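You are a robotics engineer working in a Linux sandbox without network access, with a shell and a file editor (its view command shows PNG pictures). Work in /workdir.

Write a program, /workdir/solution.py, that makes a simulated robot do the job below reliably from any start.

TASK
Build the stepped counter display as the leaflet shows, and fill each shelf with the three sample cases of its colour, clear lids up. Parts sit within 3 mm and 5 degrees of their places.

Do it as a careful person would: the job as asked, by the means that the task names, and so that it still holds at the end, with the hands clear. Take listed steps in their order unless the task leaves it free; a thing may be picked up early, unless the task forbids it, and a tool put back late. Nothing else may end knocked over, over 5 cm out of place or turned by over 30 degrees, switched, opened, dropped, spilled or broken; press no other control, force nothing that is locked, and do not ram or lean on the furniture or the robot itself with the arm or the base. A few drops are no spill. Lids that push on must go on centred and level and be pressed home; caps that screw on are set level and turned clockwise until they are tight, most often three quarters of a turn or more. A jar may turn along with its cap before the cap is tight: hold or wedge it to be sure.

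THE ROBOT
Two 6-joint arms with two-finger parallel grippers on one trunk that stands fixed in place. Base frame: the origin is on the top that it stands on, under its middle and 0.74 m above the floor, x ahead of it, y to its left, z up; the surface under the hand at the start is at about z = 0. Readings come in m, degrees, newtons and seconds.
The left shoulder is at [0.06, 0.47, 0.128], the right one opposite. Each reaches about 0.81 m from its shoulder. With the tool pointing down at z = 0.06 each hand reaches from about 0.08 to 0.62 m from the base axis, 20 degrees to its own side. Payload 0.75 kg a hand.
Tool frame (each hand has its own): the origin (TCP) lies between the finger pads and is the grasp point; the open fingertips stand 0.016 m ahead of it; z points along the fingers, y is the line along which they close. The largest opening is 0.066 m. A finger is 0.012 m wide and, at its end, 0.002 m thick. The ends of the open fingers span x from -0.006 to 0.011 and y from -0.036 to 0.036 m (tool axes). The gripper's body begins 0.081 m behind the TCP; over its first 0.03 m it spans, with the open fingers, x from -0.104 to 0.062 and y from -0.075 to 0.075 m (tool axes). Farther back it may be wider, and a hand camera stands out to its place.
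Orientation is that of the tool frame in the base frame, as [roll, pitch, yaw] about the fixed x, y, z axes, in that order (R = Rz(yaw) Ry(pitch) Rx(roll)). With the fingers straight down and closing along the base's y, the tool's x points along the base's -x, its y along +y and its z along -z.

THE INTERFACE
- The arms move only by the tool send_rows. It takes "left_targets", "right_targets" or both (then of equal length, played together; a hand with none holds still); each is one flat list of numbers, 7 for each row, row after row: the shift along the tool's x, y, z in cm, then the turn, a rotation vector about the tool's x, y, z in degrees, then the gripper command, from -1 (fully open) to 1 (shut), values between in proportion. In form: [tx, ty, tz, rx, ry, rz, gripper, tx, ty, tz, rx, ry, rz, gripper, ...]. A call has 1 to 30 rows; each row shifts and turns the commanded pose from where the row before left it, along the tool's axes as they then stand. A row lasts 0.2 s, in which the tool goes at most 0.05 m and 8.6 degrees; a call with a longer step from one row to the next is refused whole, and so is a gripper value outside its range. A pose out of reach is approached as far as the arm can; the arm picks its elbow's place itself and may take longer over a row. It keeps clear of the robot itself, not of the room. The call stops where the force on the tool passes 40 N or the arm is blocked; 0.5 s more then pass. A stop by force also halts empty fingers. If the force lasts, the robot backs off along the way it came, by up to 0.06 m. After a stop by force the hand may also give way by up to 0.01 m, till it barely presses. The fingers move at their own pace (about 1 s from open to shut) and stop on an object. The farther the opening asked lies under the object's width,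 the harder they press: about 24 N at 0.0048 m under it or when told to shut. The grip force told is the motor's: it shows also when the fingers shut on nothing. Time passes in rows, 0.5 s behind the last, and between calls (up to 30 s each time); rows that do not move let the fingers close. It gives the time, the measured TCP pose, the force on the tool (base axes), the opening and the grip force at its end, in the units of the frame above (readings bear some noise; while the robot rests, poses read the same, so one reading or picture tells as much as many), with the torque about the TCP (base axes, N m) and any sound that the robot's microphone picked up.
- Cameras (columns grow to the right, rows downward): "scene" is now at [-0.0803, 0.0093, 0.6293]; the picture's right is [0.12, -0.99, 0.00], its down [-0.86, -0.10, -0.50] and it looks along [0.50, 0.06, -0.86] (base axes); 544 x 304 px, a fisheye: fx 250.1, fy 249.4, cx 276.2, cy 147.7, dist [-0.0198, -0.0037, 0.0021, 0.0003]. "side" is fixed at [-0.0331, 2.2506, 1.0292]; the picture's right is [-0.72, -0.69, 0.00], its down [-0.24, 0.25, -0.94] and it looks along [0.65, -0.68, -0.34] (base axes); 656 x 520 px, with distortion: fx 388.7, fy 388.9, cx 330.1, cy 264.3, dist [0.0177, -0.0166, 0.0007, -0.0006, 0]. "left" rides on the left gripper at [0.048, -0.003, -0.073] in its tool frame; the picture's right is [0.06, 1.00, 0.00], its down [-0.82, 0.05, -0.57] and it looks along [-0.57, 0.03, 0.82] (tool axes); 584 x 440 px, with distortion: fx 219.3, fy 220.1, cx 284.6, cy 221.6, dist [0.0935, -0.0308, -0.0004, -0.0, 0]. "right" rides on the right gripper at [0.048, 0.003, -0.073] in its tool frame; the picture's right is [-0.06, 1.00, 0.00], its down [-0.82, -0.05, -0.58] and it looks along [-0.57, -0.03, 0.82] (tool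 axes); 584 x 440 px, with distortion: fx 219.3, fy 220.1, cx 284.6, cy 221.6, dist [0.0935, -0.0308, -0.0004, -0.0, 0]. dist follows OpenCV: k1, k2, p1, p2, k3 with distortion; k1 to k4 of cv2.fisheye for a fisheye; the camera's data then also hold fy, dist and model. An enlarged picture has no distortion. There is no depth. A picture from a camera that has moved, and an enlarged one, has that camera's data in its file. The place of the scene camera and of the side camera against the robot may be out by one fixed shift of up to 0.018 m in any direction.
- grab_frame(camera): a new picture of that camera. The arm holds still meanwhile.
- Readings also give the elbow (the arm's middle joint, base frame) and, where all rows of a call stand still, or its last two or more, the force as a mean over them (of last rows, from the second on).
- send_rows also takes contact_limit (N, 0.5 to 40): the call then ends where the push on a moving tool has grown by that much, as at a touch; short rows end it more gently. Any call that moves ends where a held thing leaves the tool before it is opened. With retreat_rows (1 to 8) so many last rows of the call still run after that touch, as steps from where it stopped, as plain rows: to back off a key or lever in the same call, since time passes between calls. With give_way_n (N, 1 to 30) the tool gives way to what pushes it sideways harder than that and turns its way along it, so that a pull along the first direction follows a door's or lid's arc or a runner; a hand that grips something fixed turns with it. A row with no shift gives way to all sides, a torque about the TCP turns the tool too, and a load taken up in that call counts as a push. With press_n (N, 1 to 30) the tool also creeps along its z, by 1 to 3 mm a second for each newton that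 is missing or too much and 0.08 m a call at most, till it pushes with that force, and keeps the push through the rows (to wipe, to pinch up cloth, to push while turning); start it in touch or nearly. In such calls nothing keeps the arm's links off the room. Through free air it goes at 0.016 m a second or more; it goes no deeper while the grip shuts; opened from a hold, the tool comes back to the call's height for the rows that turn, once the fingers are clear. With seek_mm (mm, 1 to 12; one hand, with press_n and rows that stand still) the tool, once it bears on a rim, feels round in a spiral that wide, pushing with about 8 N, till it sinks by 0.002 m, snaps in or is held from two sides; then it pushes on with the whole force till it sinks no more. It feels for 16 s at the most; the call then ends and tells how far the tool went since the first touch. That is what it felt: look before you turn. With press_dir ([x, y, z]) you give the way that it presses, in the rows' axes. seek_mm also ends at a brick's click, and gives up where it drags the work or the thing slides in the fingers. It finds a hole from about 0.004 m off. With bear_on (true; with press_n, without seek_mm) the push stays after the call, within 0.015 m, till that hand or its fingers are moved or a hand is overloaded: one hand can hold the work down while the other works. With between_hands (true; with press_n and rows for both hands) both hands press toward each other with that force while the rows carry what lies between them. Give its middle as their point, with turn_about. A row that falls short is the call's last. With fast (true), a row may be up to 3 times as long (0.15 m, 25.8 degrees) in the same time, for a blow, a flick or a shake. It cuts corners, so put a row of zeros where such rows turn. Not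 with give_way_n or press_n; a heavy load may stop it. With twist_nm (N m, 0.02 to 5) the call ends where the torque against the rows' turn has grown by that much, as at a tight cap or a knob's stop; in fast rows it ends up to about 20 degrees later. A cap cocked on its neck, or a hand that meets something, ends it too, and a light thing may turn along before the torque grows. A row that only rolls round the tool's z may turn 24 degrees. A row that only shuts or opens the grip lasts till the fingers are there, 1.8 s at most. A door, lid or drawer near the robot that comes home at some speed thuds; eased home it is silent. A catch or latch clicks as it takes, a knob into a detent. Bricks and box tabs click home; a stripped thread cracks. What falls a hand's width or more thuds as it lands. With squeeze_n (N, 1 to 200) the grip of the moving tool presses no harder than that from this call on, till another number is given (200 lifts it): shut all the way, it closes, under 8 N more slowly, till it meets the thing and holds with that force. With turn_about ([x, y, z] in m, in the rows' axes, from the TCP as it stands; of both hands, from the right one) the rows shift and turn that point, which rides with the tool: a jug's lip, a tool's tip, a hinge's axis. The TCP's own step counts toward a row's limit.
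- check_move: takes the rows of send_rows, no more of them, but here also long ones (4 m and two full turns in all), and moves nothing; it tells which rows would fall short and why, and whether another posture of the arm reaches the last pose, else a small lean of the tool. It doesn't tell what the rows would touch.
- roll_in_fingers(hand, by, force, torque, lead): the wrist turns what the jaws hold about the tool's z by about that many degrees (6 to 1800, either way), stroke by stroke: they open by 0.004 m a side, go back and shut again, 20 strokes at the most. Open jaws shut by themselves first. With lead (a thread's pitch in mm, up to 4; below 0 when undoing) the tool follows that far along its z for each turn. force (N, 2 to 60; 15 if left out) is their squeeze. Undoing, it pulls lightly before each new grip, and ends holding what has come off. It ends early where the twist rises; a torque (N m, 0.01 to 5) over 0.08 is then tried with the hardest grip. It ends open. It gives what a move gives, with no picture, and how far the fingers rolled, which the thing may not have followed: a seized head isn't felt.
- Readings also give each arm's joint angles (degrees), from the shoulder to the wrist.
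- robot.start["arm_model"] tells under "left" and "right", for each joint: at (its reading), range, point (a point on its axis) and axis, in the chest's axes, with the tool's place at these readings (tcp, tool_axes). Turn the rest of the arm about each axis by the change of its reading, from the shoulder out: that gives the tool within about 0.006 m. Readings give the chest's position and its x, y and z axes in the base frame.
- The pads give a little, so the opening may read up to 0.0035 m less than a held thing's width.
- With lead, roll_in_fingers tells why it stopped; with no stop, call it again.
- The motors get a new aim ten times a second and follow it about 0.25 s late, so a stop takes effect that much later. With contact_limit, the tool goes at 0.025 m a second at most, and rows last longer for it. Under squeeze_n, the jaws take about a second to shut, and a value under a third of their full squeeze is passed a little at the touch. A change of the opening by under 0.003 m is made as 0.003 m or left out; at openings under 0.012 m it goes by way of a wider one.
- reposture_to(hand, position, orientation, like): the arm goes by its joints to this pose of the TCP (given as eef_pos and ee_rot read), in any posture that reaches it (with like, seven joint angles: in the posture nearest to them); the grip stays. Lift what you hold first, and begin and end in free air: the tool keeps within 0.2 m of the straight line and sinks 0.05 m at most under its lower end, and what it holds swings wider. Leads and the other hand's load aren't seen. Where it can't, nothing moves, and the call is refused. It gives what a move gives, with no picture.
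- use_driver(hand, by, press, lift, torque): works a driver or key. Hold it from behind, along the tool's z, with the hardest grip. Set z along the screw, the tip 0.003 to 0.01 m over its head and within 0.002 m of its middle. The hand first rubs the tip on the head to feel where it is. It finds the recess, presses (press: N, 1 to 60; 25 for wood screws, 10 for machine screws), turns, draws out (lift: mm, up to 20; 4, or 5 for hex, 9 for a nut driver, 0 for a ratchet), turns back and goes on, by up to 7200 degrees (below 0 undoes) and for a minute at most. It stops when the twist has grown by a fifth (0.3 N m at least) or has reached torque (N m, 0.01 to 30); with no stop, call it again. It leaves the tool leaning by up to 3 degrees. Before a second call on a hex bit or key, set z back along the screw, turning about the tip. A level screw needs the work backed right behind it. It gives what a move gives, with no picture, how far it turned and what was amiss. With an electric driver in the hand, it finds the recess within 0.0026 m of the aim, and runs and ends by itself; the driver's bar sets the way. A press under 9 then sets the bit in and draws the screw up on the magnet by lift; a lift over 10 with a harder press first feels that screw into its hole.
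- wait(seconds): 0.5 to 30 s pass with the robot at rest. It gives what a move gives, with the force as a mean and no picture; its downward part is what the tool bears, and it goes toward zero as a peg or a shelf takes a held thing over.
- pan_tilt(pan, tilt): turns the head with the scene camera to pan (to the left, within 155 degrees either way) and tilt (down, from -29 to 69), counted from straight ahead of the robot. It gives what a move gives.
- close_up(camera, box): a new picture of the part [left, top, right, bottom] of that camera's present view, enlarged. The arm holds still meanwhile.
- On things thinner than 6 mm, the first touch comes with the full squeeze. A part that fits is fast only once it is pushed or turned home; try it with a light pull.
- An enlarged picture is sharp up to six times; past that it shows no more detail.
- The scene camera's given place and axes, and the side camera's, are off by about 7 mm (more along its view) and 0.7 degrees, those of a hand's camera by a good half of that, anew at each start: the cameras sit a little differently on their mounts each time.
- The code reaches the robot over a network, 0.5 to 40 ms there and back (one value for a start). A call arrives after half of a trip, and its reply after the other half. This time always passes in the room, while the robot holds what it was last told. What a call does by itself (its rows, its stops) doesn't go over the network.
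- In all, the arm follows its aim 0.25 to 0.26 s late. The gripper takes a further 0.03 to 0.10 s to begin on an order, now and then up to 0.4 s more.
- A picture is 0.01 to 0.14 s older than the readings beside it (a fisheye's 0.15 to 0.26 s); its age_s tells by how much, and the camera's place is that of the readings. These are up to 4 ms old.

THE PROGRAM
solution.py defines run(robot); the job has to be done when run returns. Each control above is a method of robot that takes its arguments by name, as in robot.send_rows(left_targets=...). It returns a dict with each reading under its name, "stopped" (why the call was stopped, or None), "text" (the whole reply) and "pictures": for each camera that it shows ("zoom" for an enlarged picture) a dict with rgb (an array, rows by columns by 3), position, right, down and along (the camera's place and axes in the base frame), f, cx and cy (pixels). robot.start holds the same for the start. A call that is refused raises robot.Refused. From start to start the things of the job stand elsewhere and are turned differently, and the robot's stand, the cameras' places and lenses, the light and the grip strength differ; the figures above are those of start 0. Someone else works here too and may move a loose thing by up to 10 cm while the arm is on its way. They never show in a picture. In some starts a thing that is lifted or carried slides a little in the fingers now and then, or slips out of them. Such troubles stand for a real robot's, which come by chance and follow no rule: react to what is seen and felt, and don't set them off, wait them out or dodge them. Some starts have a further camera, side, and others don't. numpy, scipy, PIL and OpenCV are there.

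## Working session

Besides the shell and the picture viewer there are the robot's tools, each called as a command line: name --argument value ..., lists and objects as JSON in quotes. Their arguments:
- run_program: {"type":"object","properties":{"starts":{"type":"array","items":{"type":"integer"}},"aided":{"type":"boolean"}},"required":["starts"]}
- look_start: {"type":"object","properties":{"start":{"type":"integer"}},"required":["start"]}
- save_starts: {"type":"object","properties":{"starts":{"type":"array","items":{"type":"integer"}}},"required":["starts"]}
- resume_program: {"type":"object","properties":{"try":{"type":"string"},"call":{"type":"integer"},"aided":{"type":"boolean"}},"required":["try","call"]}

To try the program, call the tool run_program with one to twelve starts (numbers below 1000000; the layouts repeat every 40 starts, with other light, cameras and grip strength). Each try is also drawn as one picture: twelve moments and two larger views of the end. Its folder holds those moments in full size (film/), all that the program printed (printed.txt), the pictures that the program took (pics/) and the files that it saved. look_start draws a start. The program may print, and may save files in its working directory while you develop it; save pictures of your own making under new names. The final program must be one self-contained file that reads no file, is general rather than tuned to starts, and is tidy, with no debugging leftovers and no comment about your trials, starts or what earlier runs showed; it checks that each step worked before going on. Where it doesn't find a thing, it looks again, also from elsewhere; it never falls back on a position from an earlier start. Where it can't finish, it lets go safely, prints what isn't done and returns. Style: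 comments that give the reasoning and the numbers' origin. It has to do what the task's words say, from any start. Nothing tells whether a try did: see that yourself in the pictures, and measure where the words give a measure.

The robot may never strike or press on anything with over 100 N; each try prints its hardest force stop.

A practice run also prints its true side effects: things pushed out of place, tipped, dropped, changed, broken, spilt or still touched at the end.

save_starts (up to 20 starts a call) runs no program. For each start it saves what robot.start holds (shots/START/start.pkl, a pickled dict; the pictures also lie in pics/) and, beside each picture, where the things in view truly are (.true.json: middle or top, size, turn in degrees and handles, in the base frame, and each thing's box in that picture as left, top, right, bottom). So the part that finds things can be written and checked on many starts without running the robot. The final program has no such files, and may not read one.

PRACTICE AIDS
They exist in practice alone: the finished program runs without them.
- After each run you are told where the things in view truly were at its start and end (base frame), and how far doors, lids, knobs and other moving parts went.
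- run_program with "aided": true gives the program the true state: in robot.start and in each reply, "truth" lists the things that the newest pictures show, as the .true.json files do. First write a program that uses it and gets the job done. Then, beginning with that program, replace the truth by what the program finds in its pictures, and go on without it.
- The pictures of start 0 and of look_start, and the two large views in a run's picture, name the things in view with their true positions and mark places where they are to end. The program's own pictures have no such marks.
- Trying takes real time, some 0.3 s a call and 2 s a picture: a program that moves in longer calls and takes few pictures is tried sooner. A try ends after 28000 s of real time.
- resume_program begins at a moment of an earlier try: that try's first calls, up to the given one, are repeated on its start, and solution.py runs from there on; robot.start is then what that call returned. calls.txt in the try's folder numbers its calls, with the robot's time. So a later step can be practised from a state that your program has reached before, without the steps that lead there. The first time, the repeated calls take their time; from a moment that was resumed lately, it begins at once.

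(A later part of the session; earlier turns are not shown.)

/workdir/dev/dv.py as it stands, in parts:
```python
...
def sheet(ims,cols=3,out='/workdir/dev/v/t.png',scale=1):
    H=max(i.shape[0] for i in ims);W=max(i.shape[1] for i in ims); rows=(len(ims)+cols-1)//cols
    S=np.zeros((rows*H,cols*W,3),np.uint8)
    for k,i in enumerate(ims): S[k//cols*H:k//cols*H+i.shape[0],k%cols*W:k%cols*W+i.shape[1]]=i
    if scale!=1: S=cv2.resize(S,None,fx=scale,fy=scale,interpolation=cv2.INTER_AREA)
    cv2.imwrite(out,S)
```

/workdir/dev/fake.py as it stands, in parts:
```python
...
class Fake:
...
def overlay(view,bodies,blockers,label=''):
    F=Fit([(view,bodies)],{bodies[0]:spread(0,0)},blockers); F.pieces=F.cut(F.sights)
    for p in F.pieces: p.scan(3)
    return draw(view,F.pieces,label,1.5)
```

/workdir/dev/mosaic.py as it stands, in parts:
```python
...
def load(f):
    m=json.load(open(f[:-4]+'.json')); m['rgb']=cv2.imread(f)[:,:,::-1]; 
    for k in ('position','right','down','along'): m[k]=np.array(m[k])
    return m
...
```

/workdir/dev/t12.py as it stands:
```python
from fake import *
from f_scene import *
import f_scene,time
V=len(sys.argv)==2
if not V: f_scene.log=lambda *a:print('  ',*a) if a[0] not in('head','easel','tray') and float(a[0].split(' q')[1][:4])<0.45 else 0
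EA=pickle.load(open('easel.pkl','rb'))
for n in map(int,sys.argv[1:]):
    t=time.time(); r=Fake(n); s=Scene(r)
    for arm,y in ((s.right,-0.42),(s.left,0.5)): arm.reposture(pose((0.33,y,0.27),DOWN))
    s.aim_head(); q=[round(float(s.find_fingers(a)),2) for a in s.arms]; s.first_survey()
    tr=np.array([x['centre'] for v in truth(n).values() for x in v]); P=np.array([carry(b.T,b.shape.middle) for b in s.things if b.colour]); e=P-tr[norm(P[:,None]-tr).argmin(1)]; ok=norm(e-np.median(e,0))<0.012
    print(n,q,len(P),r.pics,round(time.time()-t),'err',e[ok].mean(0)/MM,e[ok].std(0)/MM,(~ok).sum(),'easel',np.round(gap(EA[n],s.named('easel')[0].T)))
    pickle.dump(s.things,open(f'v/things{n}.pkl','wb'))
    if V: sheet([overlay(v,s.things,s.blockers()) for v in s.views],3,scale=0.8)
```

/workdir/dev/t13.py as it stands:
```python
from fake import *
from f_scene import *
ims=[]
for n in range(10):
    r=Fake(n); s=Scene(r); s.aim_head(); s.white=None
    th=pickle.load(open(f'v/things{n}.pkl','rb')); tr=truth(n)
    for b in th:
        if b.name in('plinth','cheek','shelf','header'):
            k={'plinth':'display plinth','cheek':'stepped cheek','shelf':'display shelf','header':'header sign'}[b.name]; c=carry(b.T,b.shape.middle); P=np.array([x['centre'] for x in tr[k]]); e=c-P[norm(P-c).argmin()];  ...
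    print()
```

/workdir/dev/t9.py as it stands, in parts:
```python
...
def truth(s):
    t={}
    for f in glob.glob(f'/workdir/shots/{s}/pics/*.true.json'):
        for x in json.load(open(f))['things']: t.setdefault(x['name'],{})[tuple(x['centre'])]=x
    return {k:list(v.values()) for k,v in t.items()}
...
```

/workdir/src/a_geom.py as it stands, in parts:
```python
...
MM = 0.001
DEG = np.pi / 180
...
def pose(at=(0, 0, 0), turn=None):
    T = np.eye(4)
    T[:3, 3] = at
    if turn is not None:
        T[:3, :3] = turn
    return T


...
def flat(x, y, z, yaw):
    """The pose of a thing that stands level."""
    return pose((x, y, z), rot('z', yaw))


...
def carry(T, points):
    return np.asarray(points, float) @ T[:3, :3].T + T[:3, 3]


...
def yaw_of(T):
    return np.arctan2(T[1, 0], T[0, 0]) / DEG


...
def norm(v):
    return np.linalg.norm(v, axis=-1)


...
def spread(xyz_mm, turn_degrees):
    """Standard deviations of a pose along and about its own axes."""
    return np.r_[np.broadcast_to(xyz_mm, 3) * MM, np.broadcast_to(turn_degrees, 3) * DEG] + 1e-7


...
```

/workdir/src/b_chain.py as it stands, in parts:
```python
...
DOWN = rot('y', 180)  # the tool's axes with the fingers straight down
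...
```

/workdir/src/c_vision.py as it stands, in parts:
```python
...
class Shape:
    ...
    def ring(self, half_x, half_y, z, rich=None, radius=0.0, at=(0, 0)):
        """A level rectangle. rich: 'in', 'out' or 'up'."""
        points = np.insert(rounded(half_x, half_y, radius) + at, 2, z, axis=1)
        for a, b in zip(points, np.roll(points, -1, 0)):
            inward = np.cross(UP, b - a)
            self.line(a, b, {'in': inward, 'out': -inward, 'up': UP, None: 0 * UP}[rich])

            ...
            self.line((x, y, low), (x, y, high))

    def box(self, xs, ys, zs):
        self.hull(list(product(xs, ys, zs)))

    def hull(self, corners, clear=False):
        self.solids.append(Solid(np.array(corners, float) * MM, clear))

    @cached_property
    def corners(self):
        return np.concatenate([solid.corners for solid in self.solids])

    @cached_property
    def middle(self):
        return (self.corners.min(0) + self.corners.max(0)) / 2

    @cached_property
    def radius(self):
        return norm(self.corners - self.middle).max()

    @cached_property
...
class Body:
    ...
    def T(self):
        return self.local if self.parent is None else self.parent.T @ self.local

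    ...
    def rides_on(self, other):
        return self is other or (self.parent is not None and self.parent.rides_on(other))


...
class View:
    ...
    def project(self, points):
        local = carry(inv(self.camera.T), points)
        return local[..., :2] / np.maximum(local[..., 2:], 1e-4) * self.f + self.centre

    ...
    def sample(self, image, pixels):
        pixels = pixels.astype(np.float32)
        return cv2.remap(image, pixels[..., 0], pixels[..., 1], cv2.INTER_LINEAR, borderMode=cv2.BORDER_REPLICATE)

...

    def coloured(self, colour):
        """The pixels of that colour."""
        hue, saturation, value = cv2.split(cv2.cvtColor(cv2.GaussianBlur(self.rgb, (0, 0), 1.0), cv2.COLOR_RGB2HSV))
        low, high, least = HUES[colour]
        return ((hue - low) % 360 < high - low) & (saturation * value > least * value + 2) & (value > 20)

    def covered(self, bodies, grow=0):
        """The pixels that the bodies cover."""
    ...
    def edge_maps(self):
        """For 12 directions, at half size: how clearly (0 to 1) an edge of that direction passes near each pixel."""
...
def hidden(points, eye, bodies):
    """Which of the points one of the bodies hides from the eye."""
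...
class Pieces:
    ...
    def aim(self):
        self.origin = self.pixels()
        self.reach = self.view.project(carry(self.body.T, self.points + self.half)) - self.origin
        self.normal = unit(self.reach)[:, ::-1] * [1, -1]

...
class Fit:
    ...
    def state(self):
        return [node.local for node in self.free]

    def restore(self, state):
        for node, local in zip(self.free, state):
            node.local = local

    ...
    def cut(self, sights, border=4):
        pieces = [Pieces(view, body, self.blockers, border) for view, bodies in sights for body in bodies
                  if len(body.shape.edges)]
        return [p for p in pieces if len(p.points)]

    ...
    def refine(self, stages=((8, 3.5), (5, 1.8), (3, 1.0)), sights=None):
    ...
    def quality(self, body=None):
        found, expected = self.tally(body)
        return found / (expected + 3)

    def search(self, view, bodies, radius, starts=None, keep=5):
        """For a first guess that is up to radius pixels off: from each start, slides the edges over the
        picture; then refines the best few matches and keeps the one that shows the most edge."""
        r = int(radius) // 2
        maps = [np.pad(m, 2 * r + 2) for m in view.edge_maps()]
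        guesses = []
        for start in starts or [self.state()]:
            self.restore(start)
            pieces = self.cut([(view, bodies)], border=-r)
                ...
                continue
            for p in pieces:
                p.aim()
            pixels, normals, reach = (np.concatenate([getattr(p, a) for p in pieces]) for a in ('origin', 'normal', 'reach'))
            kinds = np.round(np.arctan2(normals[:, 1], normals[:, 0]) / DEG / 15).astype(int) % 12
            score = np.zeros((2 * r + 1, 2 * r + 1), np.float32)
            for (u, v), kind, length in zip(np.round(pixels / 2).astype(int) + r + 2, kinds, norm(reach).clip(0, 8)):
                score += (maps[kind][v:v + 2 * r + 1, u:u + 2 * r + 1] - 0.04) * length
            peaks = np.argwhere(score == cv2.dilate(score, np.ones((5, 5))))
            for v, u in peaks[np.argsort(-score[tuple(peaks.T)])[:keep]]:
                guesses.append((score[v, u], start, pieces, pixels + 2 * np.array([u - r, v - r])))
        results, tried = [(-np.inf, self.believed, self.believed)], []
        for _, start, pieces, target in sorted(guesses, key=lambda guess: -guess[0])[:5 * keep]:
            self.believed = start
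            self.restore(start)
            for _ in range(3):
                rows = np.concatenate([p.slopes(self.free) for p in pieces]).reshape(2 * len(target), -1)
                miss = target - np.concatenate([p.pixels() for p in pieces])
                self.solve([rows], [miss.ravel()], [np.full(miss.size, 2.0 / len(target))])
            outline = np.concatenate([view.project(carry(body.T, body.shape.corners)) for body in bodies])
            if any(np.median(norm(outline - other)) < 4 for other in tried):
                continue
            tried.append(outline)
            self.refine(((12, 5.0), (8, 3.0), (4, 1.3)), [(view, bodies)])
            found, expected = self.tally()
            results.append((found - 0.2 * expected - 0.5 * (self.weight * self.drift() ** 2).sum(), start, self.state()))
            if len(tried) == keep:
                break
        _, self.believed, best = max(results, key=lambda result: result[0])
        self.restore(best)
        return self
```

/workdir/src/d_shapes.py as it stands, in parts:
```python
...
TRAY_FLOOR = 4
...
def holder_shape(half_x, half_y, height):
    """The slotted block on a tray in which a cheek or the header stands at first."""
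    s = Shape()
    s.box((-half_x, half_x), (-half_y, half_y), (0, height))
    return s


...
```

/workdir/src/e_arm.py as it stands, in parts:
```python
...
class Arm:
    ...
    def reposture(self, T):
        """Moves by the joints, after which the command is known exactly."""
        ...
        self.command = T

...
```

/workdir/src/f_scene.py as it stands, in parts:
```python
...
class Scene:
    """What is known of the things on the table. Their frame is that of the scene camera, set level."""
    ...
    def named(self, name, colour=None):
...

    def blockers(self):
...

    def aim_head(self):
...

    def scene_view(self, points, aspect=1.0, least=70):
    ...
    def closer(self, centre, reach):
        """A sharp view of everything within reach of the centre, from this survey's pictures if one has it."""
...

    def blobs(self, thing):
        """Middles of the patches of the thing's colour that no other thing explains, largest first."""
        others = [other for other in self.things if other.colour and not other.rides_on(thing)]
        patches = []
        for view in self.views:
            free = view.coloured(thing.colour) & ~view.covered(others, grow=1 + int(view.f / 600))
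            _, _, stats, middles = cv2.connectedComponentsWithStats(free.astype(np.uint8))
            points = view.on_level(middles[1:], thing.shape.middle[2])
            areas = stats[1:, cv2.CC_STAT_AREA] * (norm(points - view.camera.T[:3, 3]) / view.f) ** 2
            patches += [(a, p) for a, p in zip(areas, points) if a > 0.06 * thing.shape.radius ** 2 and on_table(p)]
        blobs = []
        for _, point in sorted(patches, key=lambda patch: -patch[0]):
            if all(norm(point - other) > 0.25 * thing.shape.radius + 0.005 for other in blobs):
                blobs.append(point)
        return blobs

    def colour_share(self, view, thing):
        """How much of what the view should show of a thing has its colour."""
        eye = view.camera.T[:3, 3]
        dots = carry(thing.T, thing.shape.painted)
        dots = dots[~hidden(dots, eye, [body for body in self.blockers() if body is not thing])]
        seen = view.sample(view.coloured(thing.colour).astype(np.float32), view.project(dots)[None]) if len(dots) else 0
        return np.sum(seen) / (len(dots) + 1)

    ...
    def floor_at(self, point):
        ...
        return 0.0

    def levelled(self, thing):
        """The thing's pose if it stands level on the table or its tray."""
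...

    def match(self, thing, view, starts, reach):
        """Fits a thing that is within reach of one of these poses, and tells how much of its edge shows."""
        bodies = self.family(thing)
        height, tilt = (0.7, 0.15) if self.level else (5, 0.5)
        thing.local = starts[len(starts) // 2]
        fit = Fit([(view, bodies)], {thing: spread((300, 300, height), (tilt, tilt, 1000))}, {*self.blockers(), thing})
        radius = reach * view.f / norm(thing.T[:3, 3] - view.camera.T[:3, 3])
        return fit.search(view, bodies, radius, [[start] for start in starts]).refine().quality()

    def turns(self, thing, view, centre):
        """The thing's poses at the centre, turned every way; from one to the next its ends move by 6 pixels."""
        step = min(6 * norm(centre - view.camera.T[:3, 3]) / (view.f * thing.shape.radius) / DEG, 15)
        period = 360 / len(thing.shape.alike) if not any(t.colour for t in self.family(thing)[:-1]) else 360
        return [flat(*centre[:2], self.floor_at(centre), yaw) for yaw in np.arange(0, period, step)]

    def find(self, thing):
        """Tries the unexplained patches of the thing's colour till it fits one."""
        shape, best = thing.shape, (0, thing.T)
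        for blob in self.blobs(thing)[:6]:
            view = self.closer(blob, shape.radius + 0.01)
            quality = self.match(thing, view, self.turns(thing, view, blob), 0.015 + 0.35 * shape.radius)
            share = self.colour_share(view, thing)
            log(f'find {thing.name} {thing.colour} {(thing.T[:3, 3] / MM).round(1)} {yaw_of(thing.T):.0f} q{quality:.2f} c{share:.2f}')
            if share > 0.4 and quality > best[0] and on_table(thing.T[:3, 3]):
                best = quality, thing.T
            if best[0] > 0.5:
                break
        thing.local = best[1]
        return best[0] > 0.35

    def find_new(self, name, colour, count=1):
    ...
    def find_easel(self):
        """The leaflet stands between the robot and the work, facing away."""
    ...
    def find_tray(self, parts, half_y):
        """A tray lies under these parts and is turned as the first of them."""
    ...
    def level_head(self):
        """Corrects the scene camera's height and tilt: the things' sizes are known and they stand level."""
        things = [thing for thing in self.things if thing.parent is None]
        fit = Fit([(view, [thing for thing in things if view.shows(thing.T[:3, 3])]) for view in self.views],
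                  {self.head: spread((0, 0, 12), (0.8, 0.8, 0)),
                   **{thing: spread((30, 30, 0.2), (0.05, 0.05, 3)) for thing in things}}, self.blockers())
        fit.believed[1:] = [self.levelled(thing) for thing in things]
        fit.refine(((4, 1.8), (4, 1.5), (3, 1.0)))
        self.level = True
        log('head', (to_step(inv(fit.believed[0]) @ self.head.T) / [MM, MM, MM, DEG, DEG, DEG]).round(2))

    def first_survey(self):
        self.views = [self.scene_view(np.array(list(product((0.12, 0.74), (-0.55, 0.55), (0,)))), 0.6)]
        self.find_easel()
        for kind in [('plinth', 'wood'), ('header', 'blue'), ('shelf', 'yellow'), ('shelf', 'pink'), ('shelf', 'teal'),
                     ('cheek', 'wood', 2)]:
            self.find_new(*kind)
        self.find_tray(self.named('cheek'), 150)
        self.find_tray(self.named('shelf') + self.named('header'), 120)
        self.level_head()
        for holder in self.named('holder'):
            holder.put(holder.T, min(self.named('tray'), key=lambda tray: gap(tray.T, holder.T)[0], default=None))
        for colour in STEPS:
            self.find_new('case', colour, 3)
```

```bash
cd /workdir/dev && cat > t14.py <<'EOF'
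from fake import *
from f_scene import *
import f_scene
ims=[]
for n,name,col in [(3,'header','blue'),(4,'header','blue'),(8,'header','blue'),(1,'cheek','wood'),(6,'cheek','wood'),(8,'cheek','wood')]:
    r=Fake(n); s=Scene(r)
    for arm,y in ((s.right,-0.42),(s.left,0.5)): arm.reposture(pose((0.33,y,0.27),DOWN))
    s.aim_head(); s.views=[s.scene_view(np.array(list(product((0.12, 0.74), (-0.55, 0.55), (0,)))), 0.6)]; print(n)
    s.things=[b for b in pickle.load(open(f'v/things{n}.pkl','rb')) if b.name in('plinth',) or (name=='cheek' and b.name=='shelf')]
    s.find_new(name,col,1+(name=='cheek'))
    c=np.array(truth(n)['header sign' if name=='header' else 'stepped cheek'][0]['centre']); v=s.closer(c,0.1); im=overlay(v,s.things,s.blockers()); m=v.coloured(col).astype(np.uint8); im[(cv2.dilate(m,np.ones((3,3)))-m)>0]=(255,0,255)
    u=v.project(c).astype(int); ims.append(cv2.resize(cv2.getRectSubPix(im,(300,220),tuple(map(float,u))),None,fx=1.4,fy=1.4))
sheet(ims,3)
EOF
python3 t14.py
```

```text
3
find header blue [ 416.3 -386.4   -1.9] 6 q0.76 c0.34
4
find header blue [ 417.3 -319.7    5.2] 164 q0.78 c0.59
8
find header blue [ 405.6 -309.2   -0.8] 9 q0.79 c0.32
1
find cheek wood [485.4 250.2   0.2] -0 q0.82 c1.00
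find cheek wood [485.4 250.2   0.2] -0 q0.82 c0.00
find cheek wood [437.8 431.8  -1.2] 162 q0.32 c0.07
find cheek wood [326.6 301.1   0.6] 139 q0.36 c0.00
find cheek wood [460.8 284.1  -0.2] 29 q0.41 c0.26
6
find cheek wood [322.6 546.3  -1.3] 55 q0.49 c0.52
find cheek wood [545.6 171.5   2.3] -2 q0.80 c1.00
find cheek wood [322.6 546.3  -1.3] 55 q0.49 c0.52
find cheek wood [544.3 122.8   2.6] -2 q0.77 c1.00
8
find cheek wood [530.8 251.3   3. ] -1 q0.78 c1.00
find cheek wood [531.5 201.9   2.8] -1 q0.78 c1.00
```

View /workdir/dev/v/t.png

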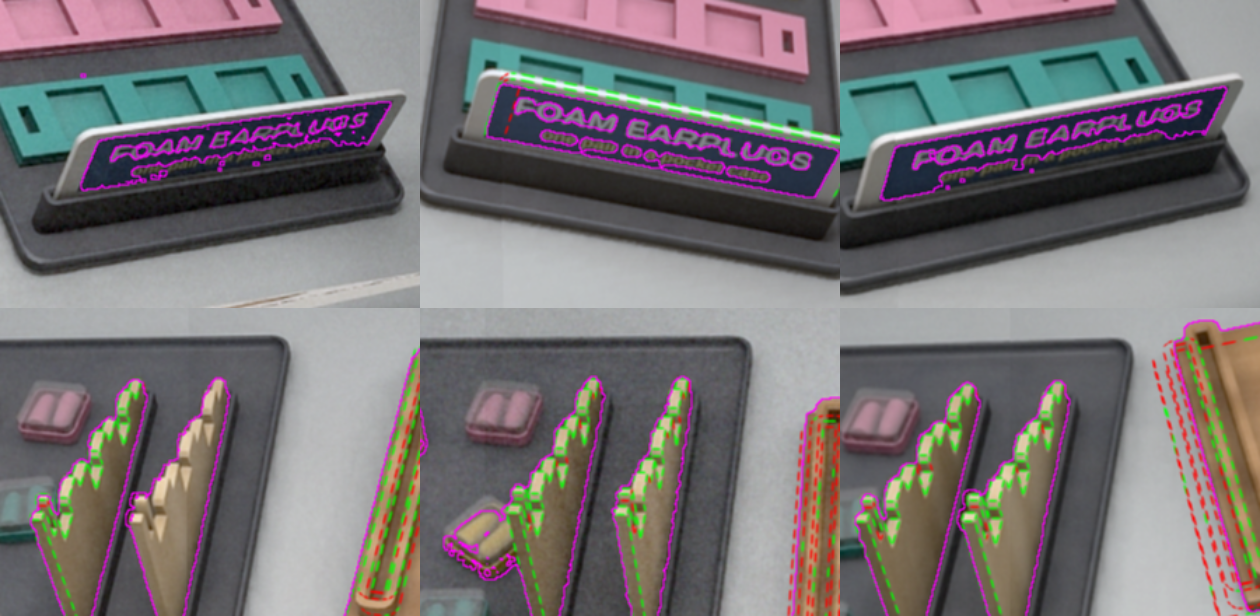

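```bash
cd /workdir && python3 - <<'EOF'
p='/workdir/src/c_vision.py'; s=open(p).read()
old=s[s.index("    def search(self"):s.index("            peaks = np.argwhere")]
new='''    def search(self, view, bodies, radius, starts=None, paint=None, keep=5):
        """For a first guess that is up to radius pixels off: from each start, slides the edges over the
        picture; then refines the best few matches and keeps the one that shows the most edge.

        paint: a mask on which the last of the bodies should come to lie.
        """
        r = int(radius) // 2
        maps = [np.pad(m, 2 * r + 2) for m in view.edge_maps()]
        if paint is not None:
            paint = np.pad(paint[::2, ::2].astype(np.float32), 2 * r + 2)

        def window(image, pixel):
            u, v = (np.round(pixel.clip(-2 * r, view.size + 2 * r) / 2).astype(int) + r + 2).tolist()
            return image[v:v + 2 * r + 1, u:u + 2 * r + 1]

        guesses = []
        for start in starts or [self.state()]:
            self.restore(start)
            pieces = self.cut([(view, bodies)], border=-r)
            if not pieces:
                continue
            for p in pieces:
                p.aim()
            pixels, normals, reach = (np.concatenate([getattr(p, a) for p in pieces]) for a in ('origin', 'normal', 'reach'))
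            kinds = np.round(np.arctan2(normals[:, 1], normals[:, 0]) / DEG / 15).astype(int) % 12
            score = sum((window(maps[kind], pixel) - 0.04) * length
                        for pixel, kind, length in zip(pixels, kinds, norm(reach).clip(0, 8)))
            if paint is not None:
                dots = view.project(carry(bodies[-1].T, bodies[-1].shape.painted))
                score *= 0.1 + np.mean([window(paint, dot) for dot in dots[::len(dots) // 30 + 1]], 0)
'''
s=s.replace(old,new)
open(p,'w').write(s)
p='/workdir/src/f_scene.py'; s=open(p).read()
s=s.replace('''    def blobs(self, thing):
        """Middles of the patches of the thing's colour that no other thing explains, largest first."""
        others = [other for other in self.things if other.colour and not other.rides_on(thing)]
        patches = []
        for view in self.views:
            free = view.coloured(thing.colour) & ~view.covered(others, grow=1 + int(view.f / 600))
            _, _, stats, middles = cv2.connectedComponentsWithStats(free.astype(np.uint8))
''','''    def unexplained(self, view, thing):
        """The pixels of the thing's colour that no other thing accounts for, with letters and glints filled in."""
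        others = [other for other in self.things if other.colour and not other.rides_on(thing)]
        size = 1 + int(view.f / 600)
        mask = cv2.morphologyEx(view.coloured(thing.colour).astype(np.uint8), cv2.MORPH_CLOSE, np.ones((4 * size - 1,) * 2))
        return mask & ~view.covered(others, grow=size)

    def blobs(self, thing):
        """Middles of the unexplained patches of the thing's colour, largest first."""
        patches = []
        for view in self.views:
            _, _, stats, middles = cv2.connectedComponentsWithStats(self.unexplained(view, thing))
''')
s=s.replace("view.sample(view.coloured(thing.colour).astype(np.float32), view.project(dots)[None]) if len(dots) else 0","view.sample(self.unexplained(view, thing), view.project(dots)[None]) if len(dots) else 0")
s=s.replace("""        return fit.search(view, bodies, radius, [[start] for start in starts]).refine().quality()
""","""        paint = self.unexplained(view, thing) if thing.colour else None
        fit.search(view, bodies, radius, [[start] for start in starts], paint)
        # Now that the turn is right, a second search settles where along its long edges the thing lies.
        return fit.search(view, bodies, 30, paint=paint, keep=3).refine().quality()
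""")
s=s.replace("if best[0] > 0.5:","if best[0] > (0.45 if thing.name == 'case' else 0.6):")
s=s.replace("""        things = [thing for thing in self.things if thing.parent is None]
        fit = Fit""","""        things = [thing for thing in self.things if thing.parent is None]
        fit = Fit""")
open(p,'w').write(s)
EOF
cd dev; export OMP_NUM_THREADS=1; python3 t12.py 0 1 2 3 4 > /tmp/a.txt 2>&1 & python3 t12.py 5 6 7 8 9 > /tmp/b.txt 2>&1; wait; cat /tmp/a.txt /tmp/b.txt | cut -c1-150; python3 t13.py
```

```text
0 [0.74, 0.72] 16 10 12 err [-7.64  9.38 -0.11] [0.59 1.64 0.18] 0 easel [12.  0.]
1 [0.79, 0.61] 16 9 13 err [ 4.87 11.76 -0.12] [1.03 1.11 0.15] 0 easel [3. 0.]
2 [0.86, 0.68] 16 10 13 err [16.97 14.03 -0.06] [3.12 4.27 0.2 ] 0 easel [5. 1.]
3 [0.87, 0.69] 15 12 15 err [17.57 -2.25 -0.01] [4.02 2.51 0.13] 3 easel [9. 1.]
   find shelf teal [ 504.9 -334.2    8. ] 164 q0.44 c0.48
   find shelf teal [615.  288.4   1.9] -0 q0.20 c0.11
   find cheek wood [326.3 558.3  -0.6] 55 q0.43 c0.50
4 [0.82, 0.75] 16 13 16 err [ 1.19 -6.81 -0.08] [2.41 2.16 0.18] 1 easel [5. 0.]
5 [0.75, 0.81] 16 11 13 err [15.44 -0.28  0.  ] [2.48 2.95 0.19] 4 easel [9. 0.]
6 [0.84, 0.76] 16 11 16 err [ -8.72 -12.28  -0.12] [1.37 1.15 0.16] 0 easel [11.  0.]
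   find case yellow [615.6 379.5   4.1] 24 q0.44 c0.94
7 [0.8, 0.72] 16 10 13 err [ 0.5  16.26 -0.05] [2.44 4.6  0.2 ] 0 easel [8. 0.]
8 [0.76, 0.71] 16 11 13 err [-15.01  15.73  -0.1 ] [0.91 0.88 0.18] 0 easel [14.  0.]
9 [0.87, 0.84] 15 9 13 err [-8.09 10.23 -0.06] [1.19 3.53 0.15] 0 easel [12.  1.]
p [-8  8] h [-6  6] s [-7  7] s [-7  7] s [-7  7] c [-7 10] c [-7 10] 
p [ 5 11] h [ 6 11] s [ 6 12] s [ 6 11] s [ 7 11] c [ 5 12] c [ 5 12] 
p [15 11] h [11  8] s [15  7] s [13  8] s [13  8] c [18 15] c [17 13] 
p [ 8 -7] s [  2 -13] s [  0 -11] s [ -1 -10] c [16 -4] c [15 -5] 
p [ 0 -9] h [ -2 -10] s [ -4 -10] s [ -4 -10] s [-31   9] c [ 2 -7] c [ 2 -8] 
p [ 9 -7] h [ 3 -8] s [  3 -10] s [ 3 -9] s [ 3 -9] c [15 -3] c [14 -4] 
p [-10 -13] h [-11 -14] s [-11 -14] s [-11 -14] s [-10 -14] c [ -8 -12] c [ -8 -12] 
p [-1 14] h [-3  9] s [1 9] s [-1  9] s [-1  9] c [ 0 16] c [ 1 17] 
p [-15  15] h [-18  16] s [-14  15] s [-14  14] s [-13  14] c [-15  15] c [-15  16] 
p [-10   7] s [-10   5] s [-9  4] s [-9  4] c [-7 10] c [-7 10] 
```

```bash
cd /workdir/dev && cat > t14.py <<'EOF'
from fake import *
from f_scene import *
import f_scene
ims=[]
for n in (3,9,4):
    r=Fake(n); s=Scene(r)
    for arm,y in ((s.right,-0.42),(s.left,0.5)): arm.reposture(pose((0.33,y,0.27),DOWN))
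    s.aim_head(); s.views=[s.scene_view(np.array(list(product((0.12, 0.74), (-0.55, 0.55), (0,)))), 0.6)]; print(n)
    s.colour_share0=s.colour_share; s.colour_share=lambda v,t:(print('share',s.colour_share0(v,t)),1)[1]
    for k in [('header','blue'),('shelf','pink'),('shelf','teal')]: s.find_new(*k)
    H=s.named('holder')[0].shape; H.ring(8,105,25); H.ring(8,105,0)
    c=np.array(truth(n)['header sign'][0]['centre']); v=s.closer(c,0.1); im=overlay(v,s.things,s.blockers()); m=v.coloured('blue').astype(np.uint8); im[(cv2.dilate(m,np.ones((3,3)))-m)>0]=(255,0,255)
    u=v.project(c).astype(int); ims.append(cv2.resize(cv2.getRectSubPix(im,(340,220),tuple(map(float,u))),None,fx=1.7,fy=1.7))
sheet(ims,2)
EOF
python3 t14.py
```

```text
3
share 0.37593984962406013
find header blue [ 415.3 -376.1   -2.1] 6 q0.86 c1.00
share 0.9990583804143126
find shelf pink [ 539.6 -354.1   13. ] 6 q0.93 c1.00
share 0.8984575835475579
find shelf teal [ 466.4 -362.6   12.2] 6 q0.93 c1.00
9
share 0.3684210526315789
find header blue [ 414.8 -394.9   -3.1] 8 q0.87 c1.00
share 0.9990583804143126
find shelf pink [ 533.4 -367.2   18.2] 8 q0.92 c1.00
share 0.9419924337957125
find shelf teal [ 460.9 -377.7   17.1] 7 q0.93 c1.00
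4
share 0.6541353383458647
find header blue [ 416.4 -307.5    9.7] 164 q0.89 c1.00
share 0.9990583804143126
find shelf pink [ 546.9 -345.8    8.9] 164 q0.88 c1.00
share 0.4843205574912892
find shelf teal [ 504.9 -334.2    8. ] 164 q0.44 c1.00
share 0.10922787193973635
find shelf teal [615.  288.4   1.9] -0 q0.20 c1.00
```

View /workdir/dev/v/t.png

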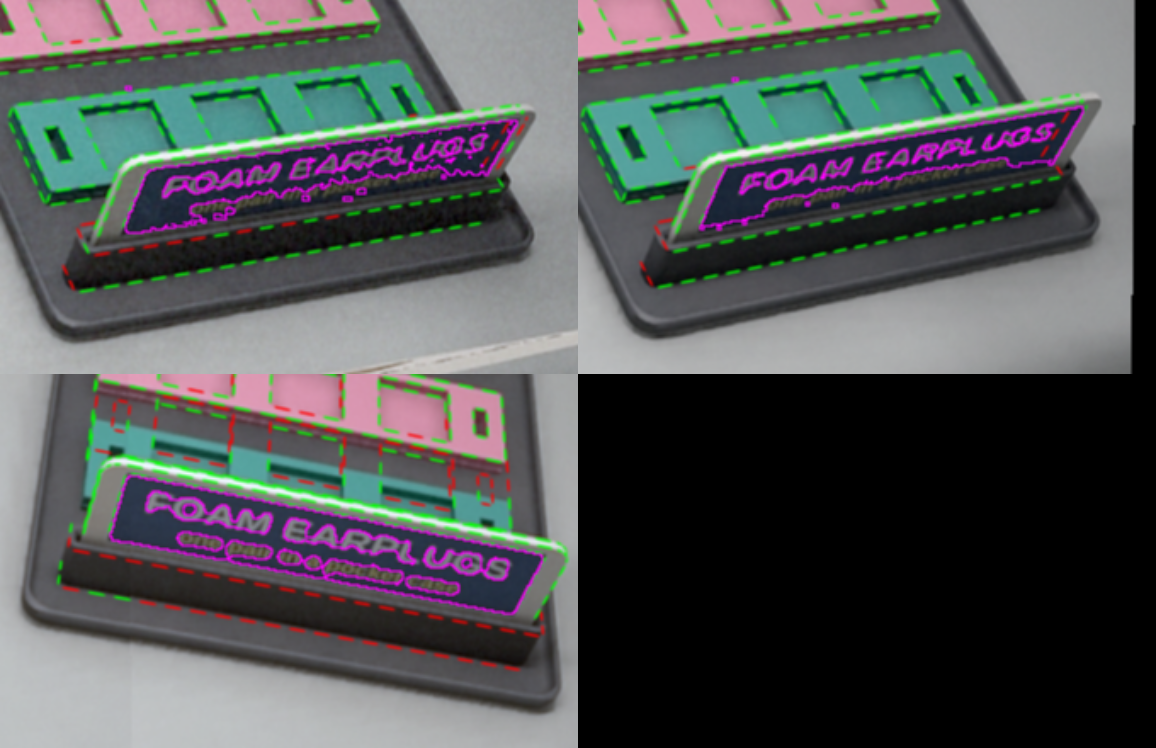

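```bash
cd /workdir && python3 - <<'EOF'
p='/workdir/src/c_vision.py'; s=open(p).read()
s=s.replace("starts=None, paint=None, keep=5","starts=None, paint=None, judge=lambda: 1, keep=5")
s=s.replace("        paint: a mask on which the last of the bodies should come to lie.\n","        paint: how well each pixel suits the last of the bodies. judge: a factor on a refined match's merit.\n")
s=s.replace("results.append((found - 0.2 * expected - 0.5","results.append((judge() * (found - 0.2 * expected) - 0.5")
open(p,'w').write(s)
p='/workdir/src/f_scene.py'; s=open(p).read()
old=s[s.index("        paint = self.unexplained(view, thing) if"):s.index("    def turns(")]
new='''        colour = {}
        if thing.colour:
            # Where another thing is, this one may be hidden.
            others = view.covered([other for other in self.things if other.colour and other not in bodies])
            colour = dict(paint=self.unexplained(view, thing) + 0.5 * others,
                          judge=lambda: self.colour_share(view, thing) ** 2)
        fit.search(view, bodies, radius, [[start] for start in starts], **colour)
        # Now that the turn is right, a second search settles where along its long edges the thing lies.
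        return fit.search(view, bodies, 30, keep=3, **colour).refine().quality()

'''
s=s.replace(old,new)
s=s.replace("(0.7, 0.15) if self.level else (5, 0.5)","(1, 0.15) if self.level else (12, 0.6)")
old=s[s.index("        self.find_easel()\n"):s.index("        for holder in self.named('holder'):")]
new='''        for kind in [('plinth', 'wood'), ('shelf', 'yellow'), ('shelf', 'pink'), ('cheek', 'wood', 2)]:
            self.find_new(*kind)
        self.level_head()
        self.find_easel()
        self.find_tray(self.named('cheek'), 150)
        self.find_tray(self.named('shelf'), 120)
        self.find_new('header', 'blue')
        self.find_new('shelf', 'teal')
'''
s=s.replace(old,new)
s=s.replace("fit.believed[1:] = [self.levelled(thing) for thing in things]","fit.believed[1:] = [flat(*thing.T[:2, 3], TRAY_FLOOR * MM * (thing.name != 'plinth'), yaw_of(thing.T))\n                            for thing in things]")
s=s.replace("""they stand level.\"\"\"""","""they stand level,
        the plinth on the table and the rest on trays.\"\"\"""")
s=s.replace("spread((0, 0, 12), (0.8, 0.8, 0))","spread((0, 0, 14), (0.8, 0.8, 0))")
open(p,'w').write(s)
p='/workdir/src/c_vision.py'; s=open(p).read()
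s=s.replace("""        hue, saturation, value = cv2.split(cv2.cvtColor(cv2.GaussianBlur(self.rgb, (0, 0), 1.0), cv2.COLOR_RGB2HSV))
""","""        hue, saturation, value = self.hsv
""").replace("""    def coloured(self, colour):""","""    @cached_property
    def hsv(self):
        return cv2.split(cv2.cvtColor(cv2.GaussianBlur(self.rgb, (0, 0), 1.0), cv2.COLOR_RGB2HSV))

    def coloured(self, colour):""")
open(p,'w').write(s)
EOF
cd dev; sed -i "s/a\[0\] not in('head','easel','tray') and/a[0] in('tray',) or a[0] not in('head','easel') and/" t12.py; export OMP_NUM_THREADS=1; python3 t12.py 0 1 2 3 4 > /tmp/a.txt 2>&1 & python3 t12.py 5 6 7 8 9 > /tmp/b.txt 2>&1; wait; cat /tmp/a.txt /tmp/b.txt | cut -c1-150; python3 t13.py
```

```text
   tray [521.2 313.2   0.9] 0.0 0.85
   tray [ 531.7 -264.6    0.5] 12.0 0.87
0 [0.74, 0.72] 16 8 13 err [-7.35  7.5  -0.17] [0.79 0.31 0.24] 0 easel [5. 0.]
   tray [482.5 316.5   0.9] 0.1 0.84
   tray [ 490.3 -281.5    1.1] 169.9 0.85
1 [0.79, 0.61] 16 9 14 err [ 4.26 10.91 -0.18] [1.19 0.28 0.18] 0 easel [4. 0.]
   tray [530.6 260.4   1.9] -0.1 0.84
   tray [ 579.5 -342.5   -0.2] -172.9 0.62
2 [0.86, 0.68] 16 9 13 err [ 2.73  5.02 -0.14] [0.37 0.6  0.2 ] 0 easel [5. 1.]
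   tray [531.7 241.    0.6] -1.3 0.85
   tray [ 511.4 -361.6    0.6] 6.6 0.87
3 [0.87, 0.69] 16 11 14 err [  0.55 -14.23  -0.2 ] [4.52 1.53 0.16] 2 easel [6. 0.]
   find cheek wood [323.8 554.9  -2.2] 55 q0.41 c0.47
   tray [529.1 243.8   1.2] -0.4 0.79
   tray [ 526.1 -339.     0.7] 163.8 0.82
   find shelf teal [ 506.7 -333.4    3.8] 162 q0.41 c0.46
   find shelf teal [605.6 278.8   4.3] -180 q0.22 c0.14
   find shelf teal [369.8 301.4   0.5] -1 q0.13 c0.09
   find shelf teal [372.  220.7  -0. ] -2 q0.16 c0.15
   find shelf teal [ 498.  -314.3    3.9] 164 q0.37 c0.47
4 [0.82, 0.75] 16 14 19 err [  0.03 -11.4   -0.15] [1.33 0.78 0.21] 1 easel [6. 1.]
   tray [535.7 290.6   1.1] -0.7 0.85
   tray [ 501.8 -277.     0.7] 179.1 0.88
5 [0.75, 0.81] 16 11 14 err [  5.41 -14.59  -0.21] [2.66 1.09 0.27] 0 easel [10.  0.]
   tray [534.7 237.4  -2.1] -1.5 0.74
   tray [ 540.6 -348.5    0.4] 3.4 0.8
6 [0.84, 0.76] 16 10 16 err [ -8.9  -12.92  -0.17] [1.21 0.51 0.24] 0 easel [10.  0.]
   tray [512.9 310.1   0.6] 0.2 0.84
   tray [ 539.9 -295.5    0.6] 8.9 0.84
7 [0.8, 0.72] 16 8 13 err [-15.35   4.4   -0.18] [1.46 0.4  0.21] 0 easel [14.  0.]
   tray [514.  320.6   1.1] 0.1 0.82
   tray [ 495.2 -268.     0.4] 8.8 0.89
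8 [0.76, 0.71] 16 11 13 err [-14.66  15.22  -0.19] [0.88 1.1  0.31] 0 easel [13.  0.]
   tray [518.3 269.4   1.4] -0.1 0.84
   tray [ 506.1 -367.7    0.6] 7.8 0.87
9 [0.87, 0.84] 16 9 13 err [-11.79   1.71  -0.15] [1.35 0.38 0.18] 1 easel [12.  1.]
p [-7  7] s [-6  7] s [-6  7] c [-8  8] c [-8  8] h [-6  7] s [-6  8] 
p [ 5 11] s [ 6 12] s [ 6 11] c [ 4 11] c [ 4 11] h [ 6 11] s [ 6 11] 
p [3 5] s [2 4] s [2 4] c [3 5] c [3 5] h [2 4] s [2 4] 
p [ -3 -14] s [ -9 -16] s [-10 -14] c [  1 -15] c [  0 -15] h [-13  -9] s [-10 -14] 
p [ -1 -12] s [ -2 -12] s [ -3 -12] c [  0 -12] c [  0 -12] h [ -2 -11] s [ 26 -20] 
p [  4 -16] s [  1 -16] s [  1 -15] c [  6 -15] c [  5 -15] h [  1 -14] s [  1 -15] 
p [ -9 -13] s [-11 -13] s [-11 -14] c [ -9 -13] c [ -9 -13] h [-11 -13] s [-10 -13] 
p [-14   5] s [-13   5] s [-13   5] c [-16   4] c [-16   4] h [-13   4] s [-12   5] 
p [-14  15] s [-14  15] s [-14  15] c [-15  15] c [-15  15] h [-17  17] s [-13  15] 
p [-11   1] s [-10   2] s [-9  1] c [-12   2] c [-12   2] h [-26  20] s [-9  1] 
```

```bash
cd /workdir && python3 - <<'EOF'
p='/workdir/src/f_scene.py'; s=open(p).read()
s=s.replace("""        for blob in self.blobs(thing)[:6]:
""","""        blobs = self.blobs(thing)[:5]
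        # The near part of a thing may be hidden; then its middle lies nearer than that of its patch.
        for blob in blobs[:1] + [blob - (0.25 * shape.radius, 0, 0) for blob in blobs[:1]] + blobs[1:]:
""")
s=s.replace("""        self.find_tray(self.named('shelf'), 120)
        self.find_new('header', 'blue')
        self.find_new('shelf', 'teal')
""","""        self.find_new('header', 'blue')
        self.find_new('shelf', 'teal')
        self.find_tray(self.named('shelf') + self.named('header'), 120)
""")
s=s.replace("""        return [flat(*centre[:2], self.floor_at(centre), yaw) for""","""        floor = self.floor_at(centre) if self.named('tray')[1:] else TRAY_FLOOR * MM
        return [flat(*centre[:2], floor, yaw) for""")
open(p,'w').write(s)
p='/workdir/src/d_shapes.py'; s=open(p).read()
s=s.replace("""    s.box((-half_x, half_x), (-half_y, half_y), (0, height))
    return s""","""    s.ring(half_x, half_y, 0, None, 5)
    s.ring(half_x, half_y, height, None, 5)
    s.box((-half_x, half_x), (-half_y, half_y), (0, height))
    return s""")
open(p,'w').write(s)
EOF
cd dev; cat > t14.py <<'EOF'
from fake import *
from f_scene import *
import f_scene
ims=[]
for n in (0,9,4,2):
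    r=Fake(n); s=Scene(r)
    for arm,y in ((s.right,-0.42),(s.left,0.5)): arm.reposture(pose((0.33,y,0.27),DOWN))
    s.aim_head(); f_scene.log=lambda *a:print(*a) if 'header' in a[0] or 'shelf teal' in a[0] else 0; s.first_survey()
    c=np.array(truth(n)['header sign' if n!=2 else 'stepped cheek'][0]['centre']); v=s.closer(c,0.1); im=overlay(v,s.things,s.blockers())
    u=v.project(c).astype(int); ims.append(cv2.resize(cv2.getRectSubPix(im,(340,220),tuple(map(float,u))),None,fx=1.7,fy=1.7))
sheet(ims,2)
EOF
python3 t14.py
```

```text
find header blue [ 426.1 -288.4    1.5] 12 q0.77 c0.62
find shelf teal [ 483.7 -274.2    4.1] 12 q0.93 c0.91
find header blue [ 398.6 -383.6    2.1] 8 q0.79 c0.36
find header blue [ 398.6 -383.6    2.1] 8 q0.79 c0.36
find shelf teal [ 457.8 -373.8    4. ] 8 q0.72 c0.73
find header blue [ 421.8 -308.6    1.9] 164 q0.76 c0.66
find shelf teal [ 479.  -325.1    3.6] 164 q0.91 c0.80
find header blue [ 436.9 -361.5    2. ] 7 q0.81 c0.53
find shelf teal [ 495.3 -351.9    4.5] 7 q0.93 c0.90
```

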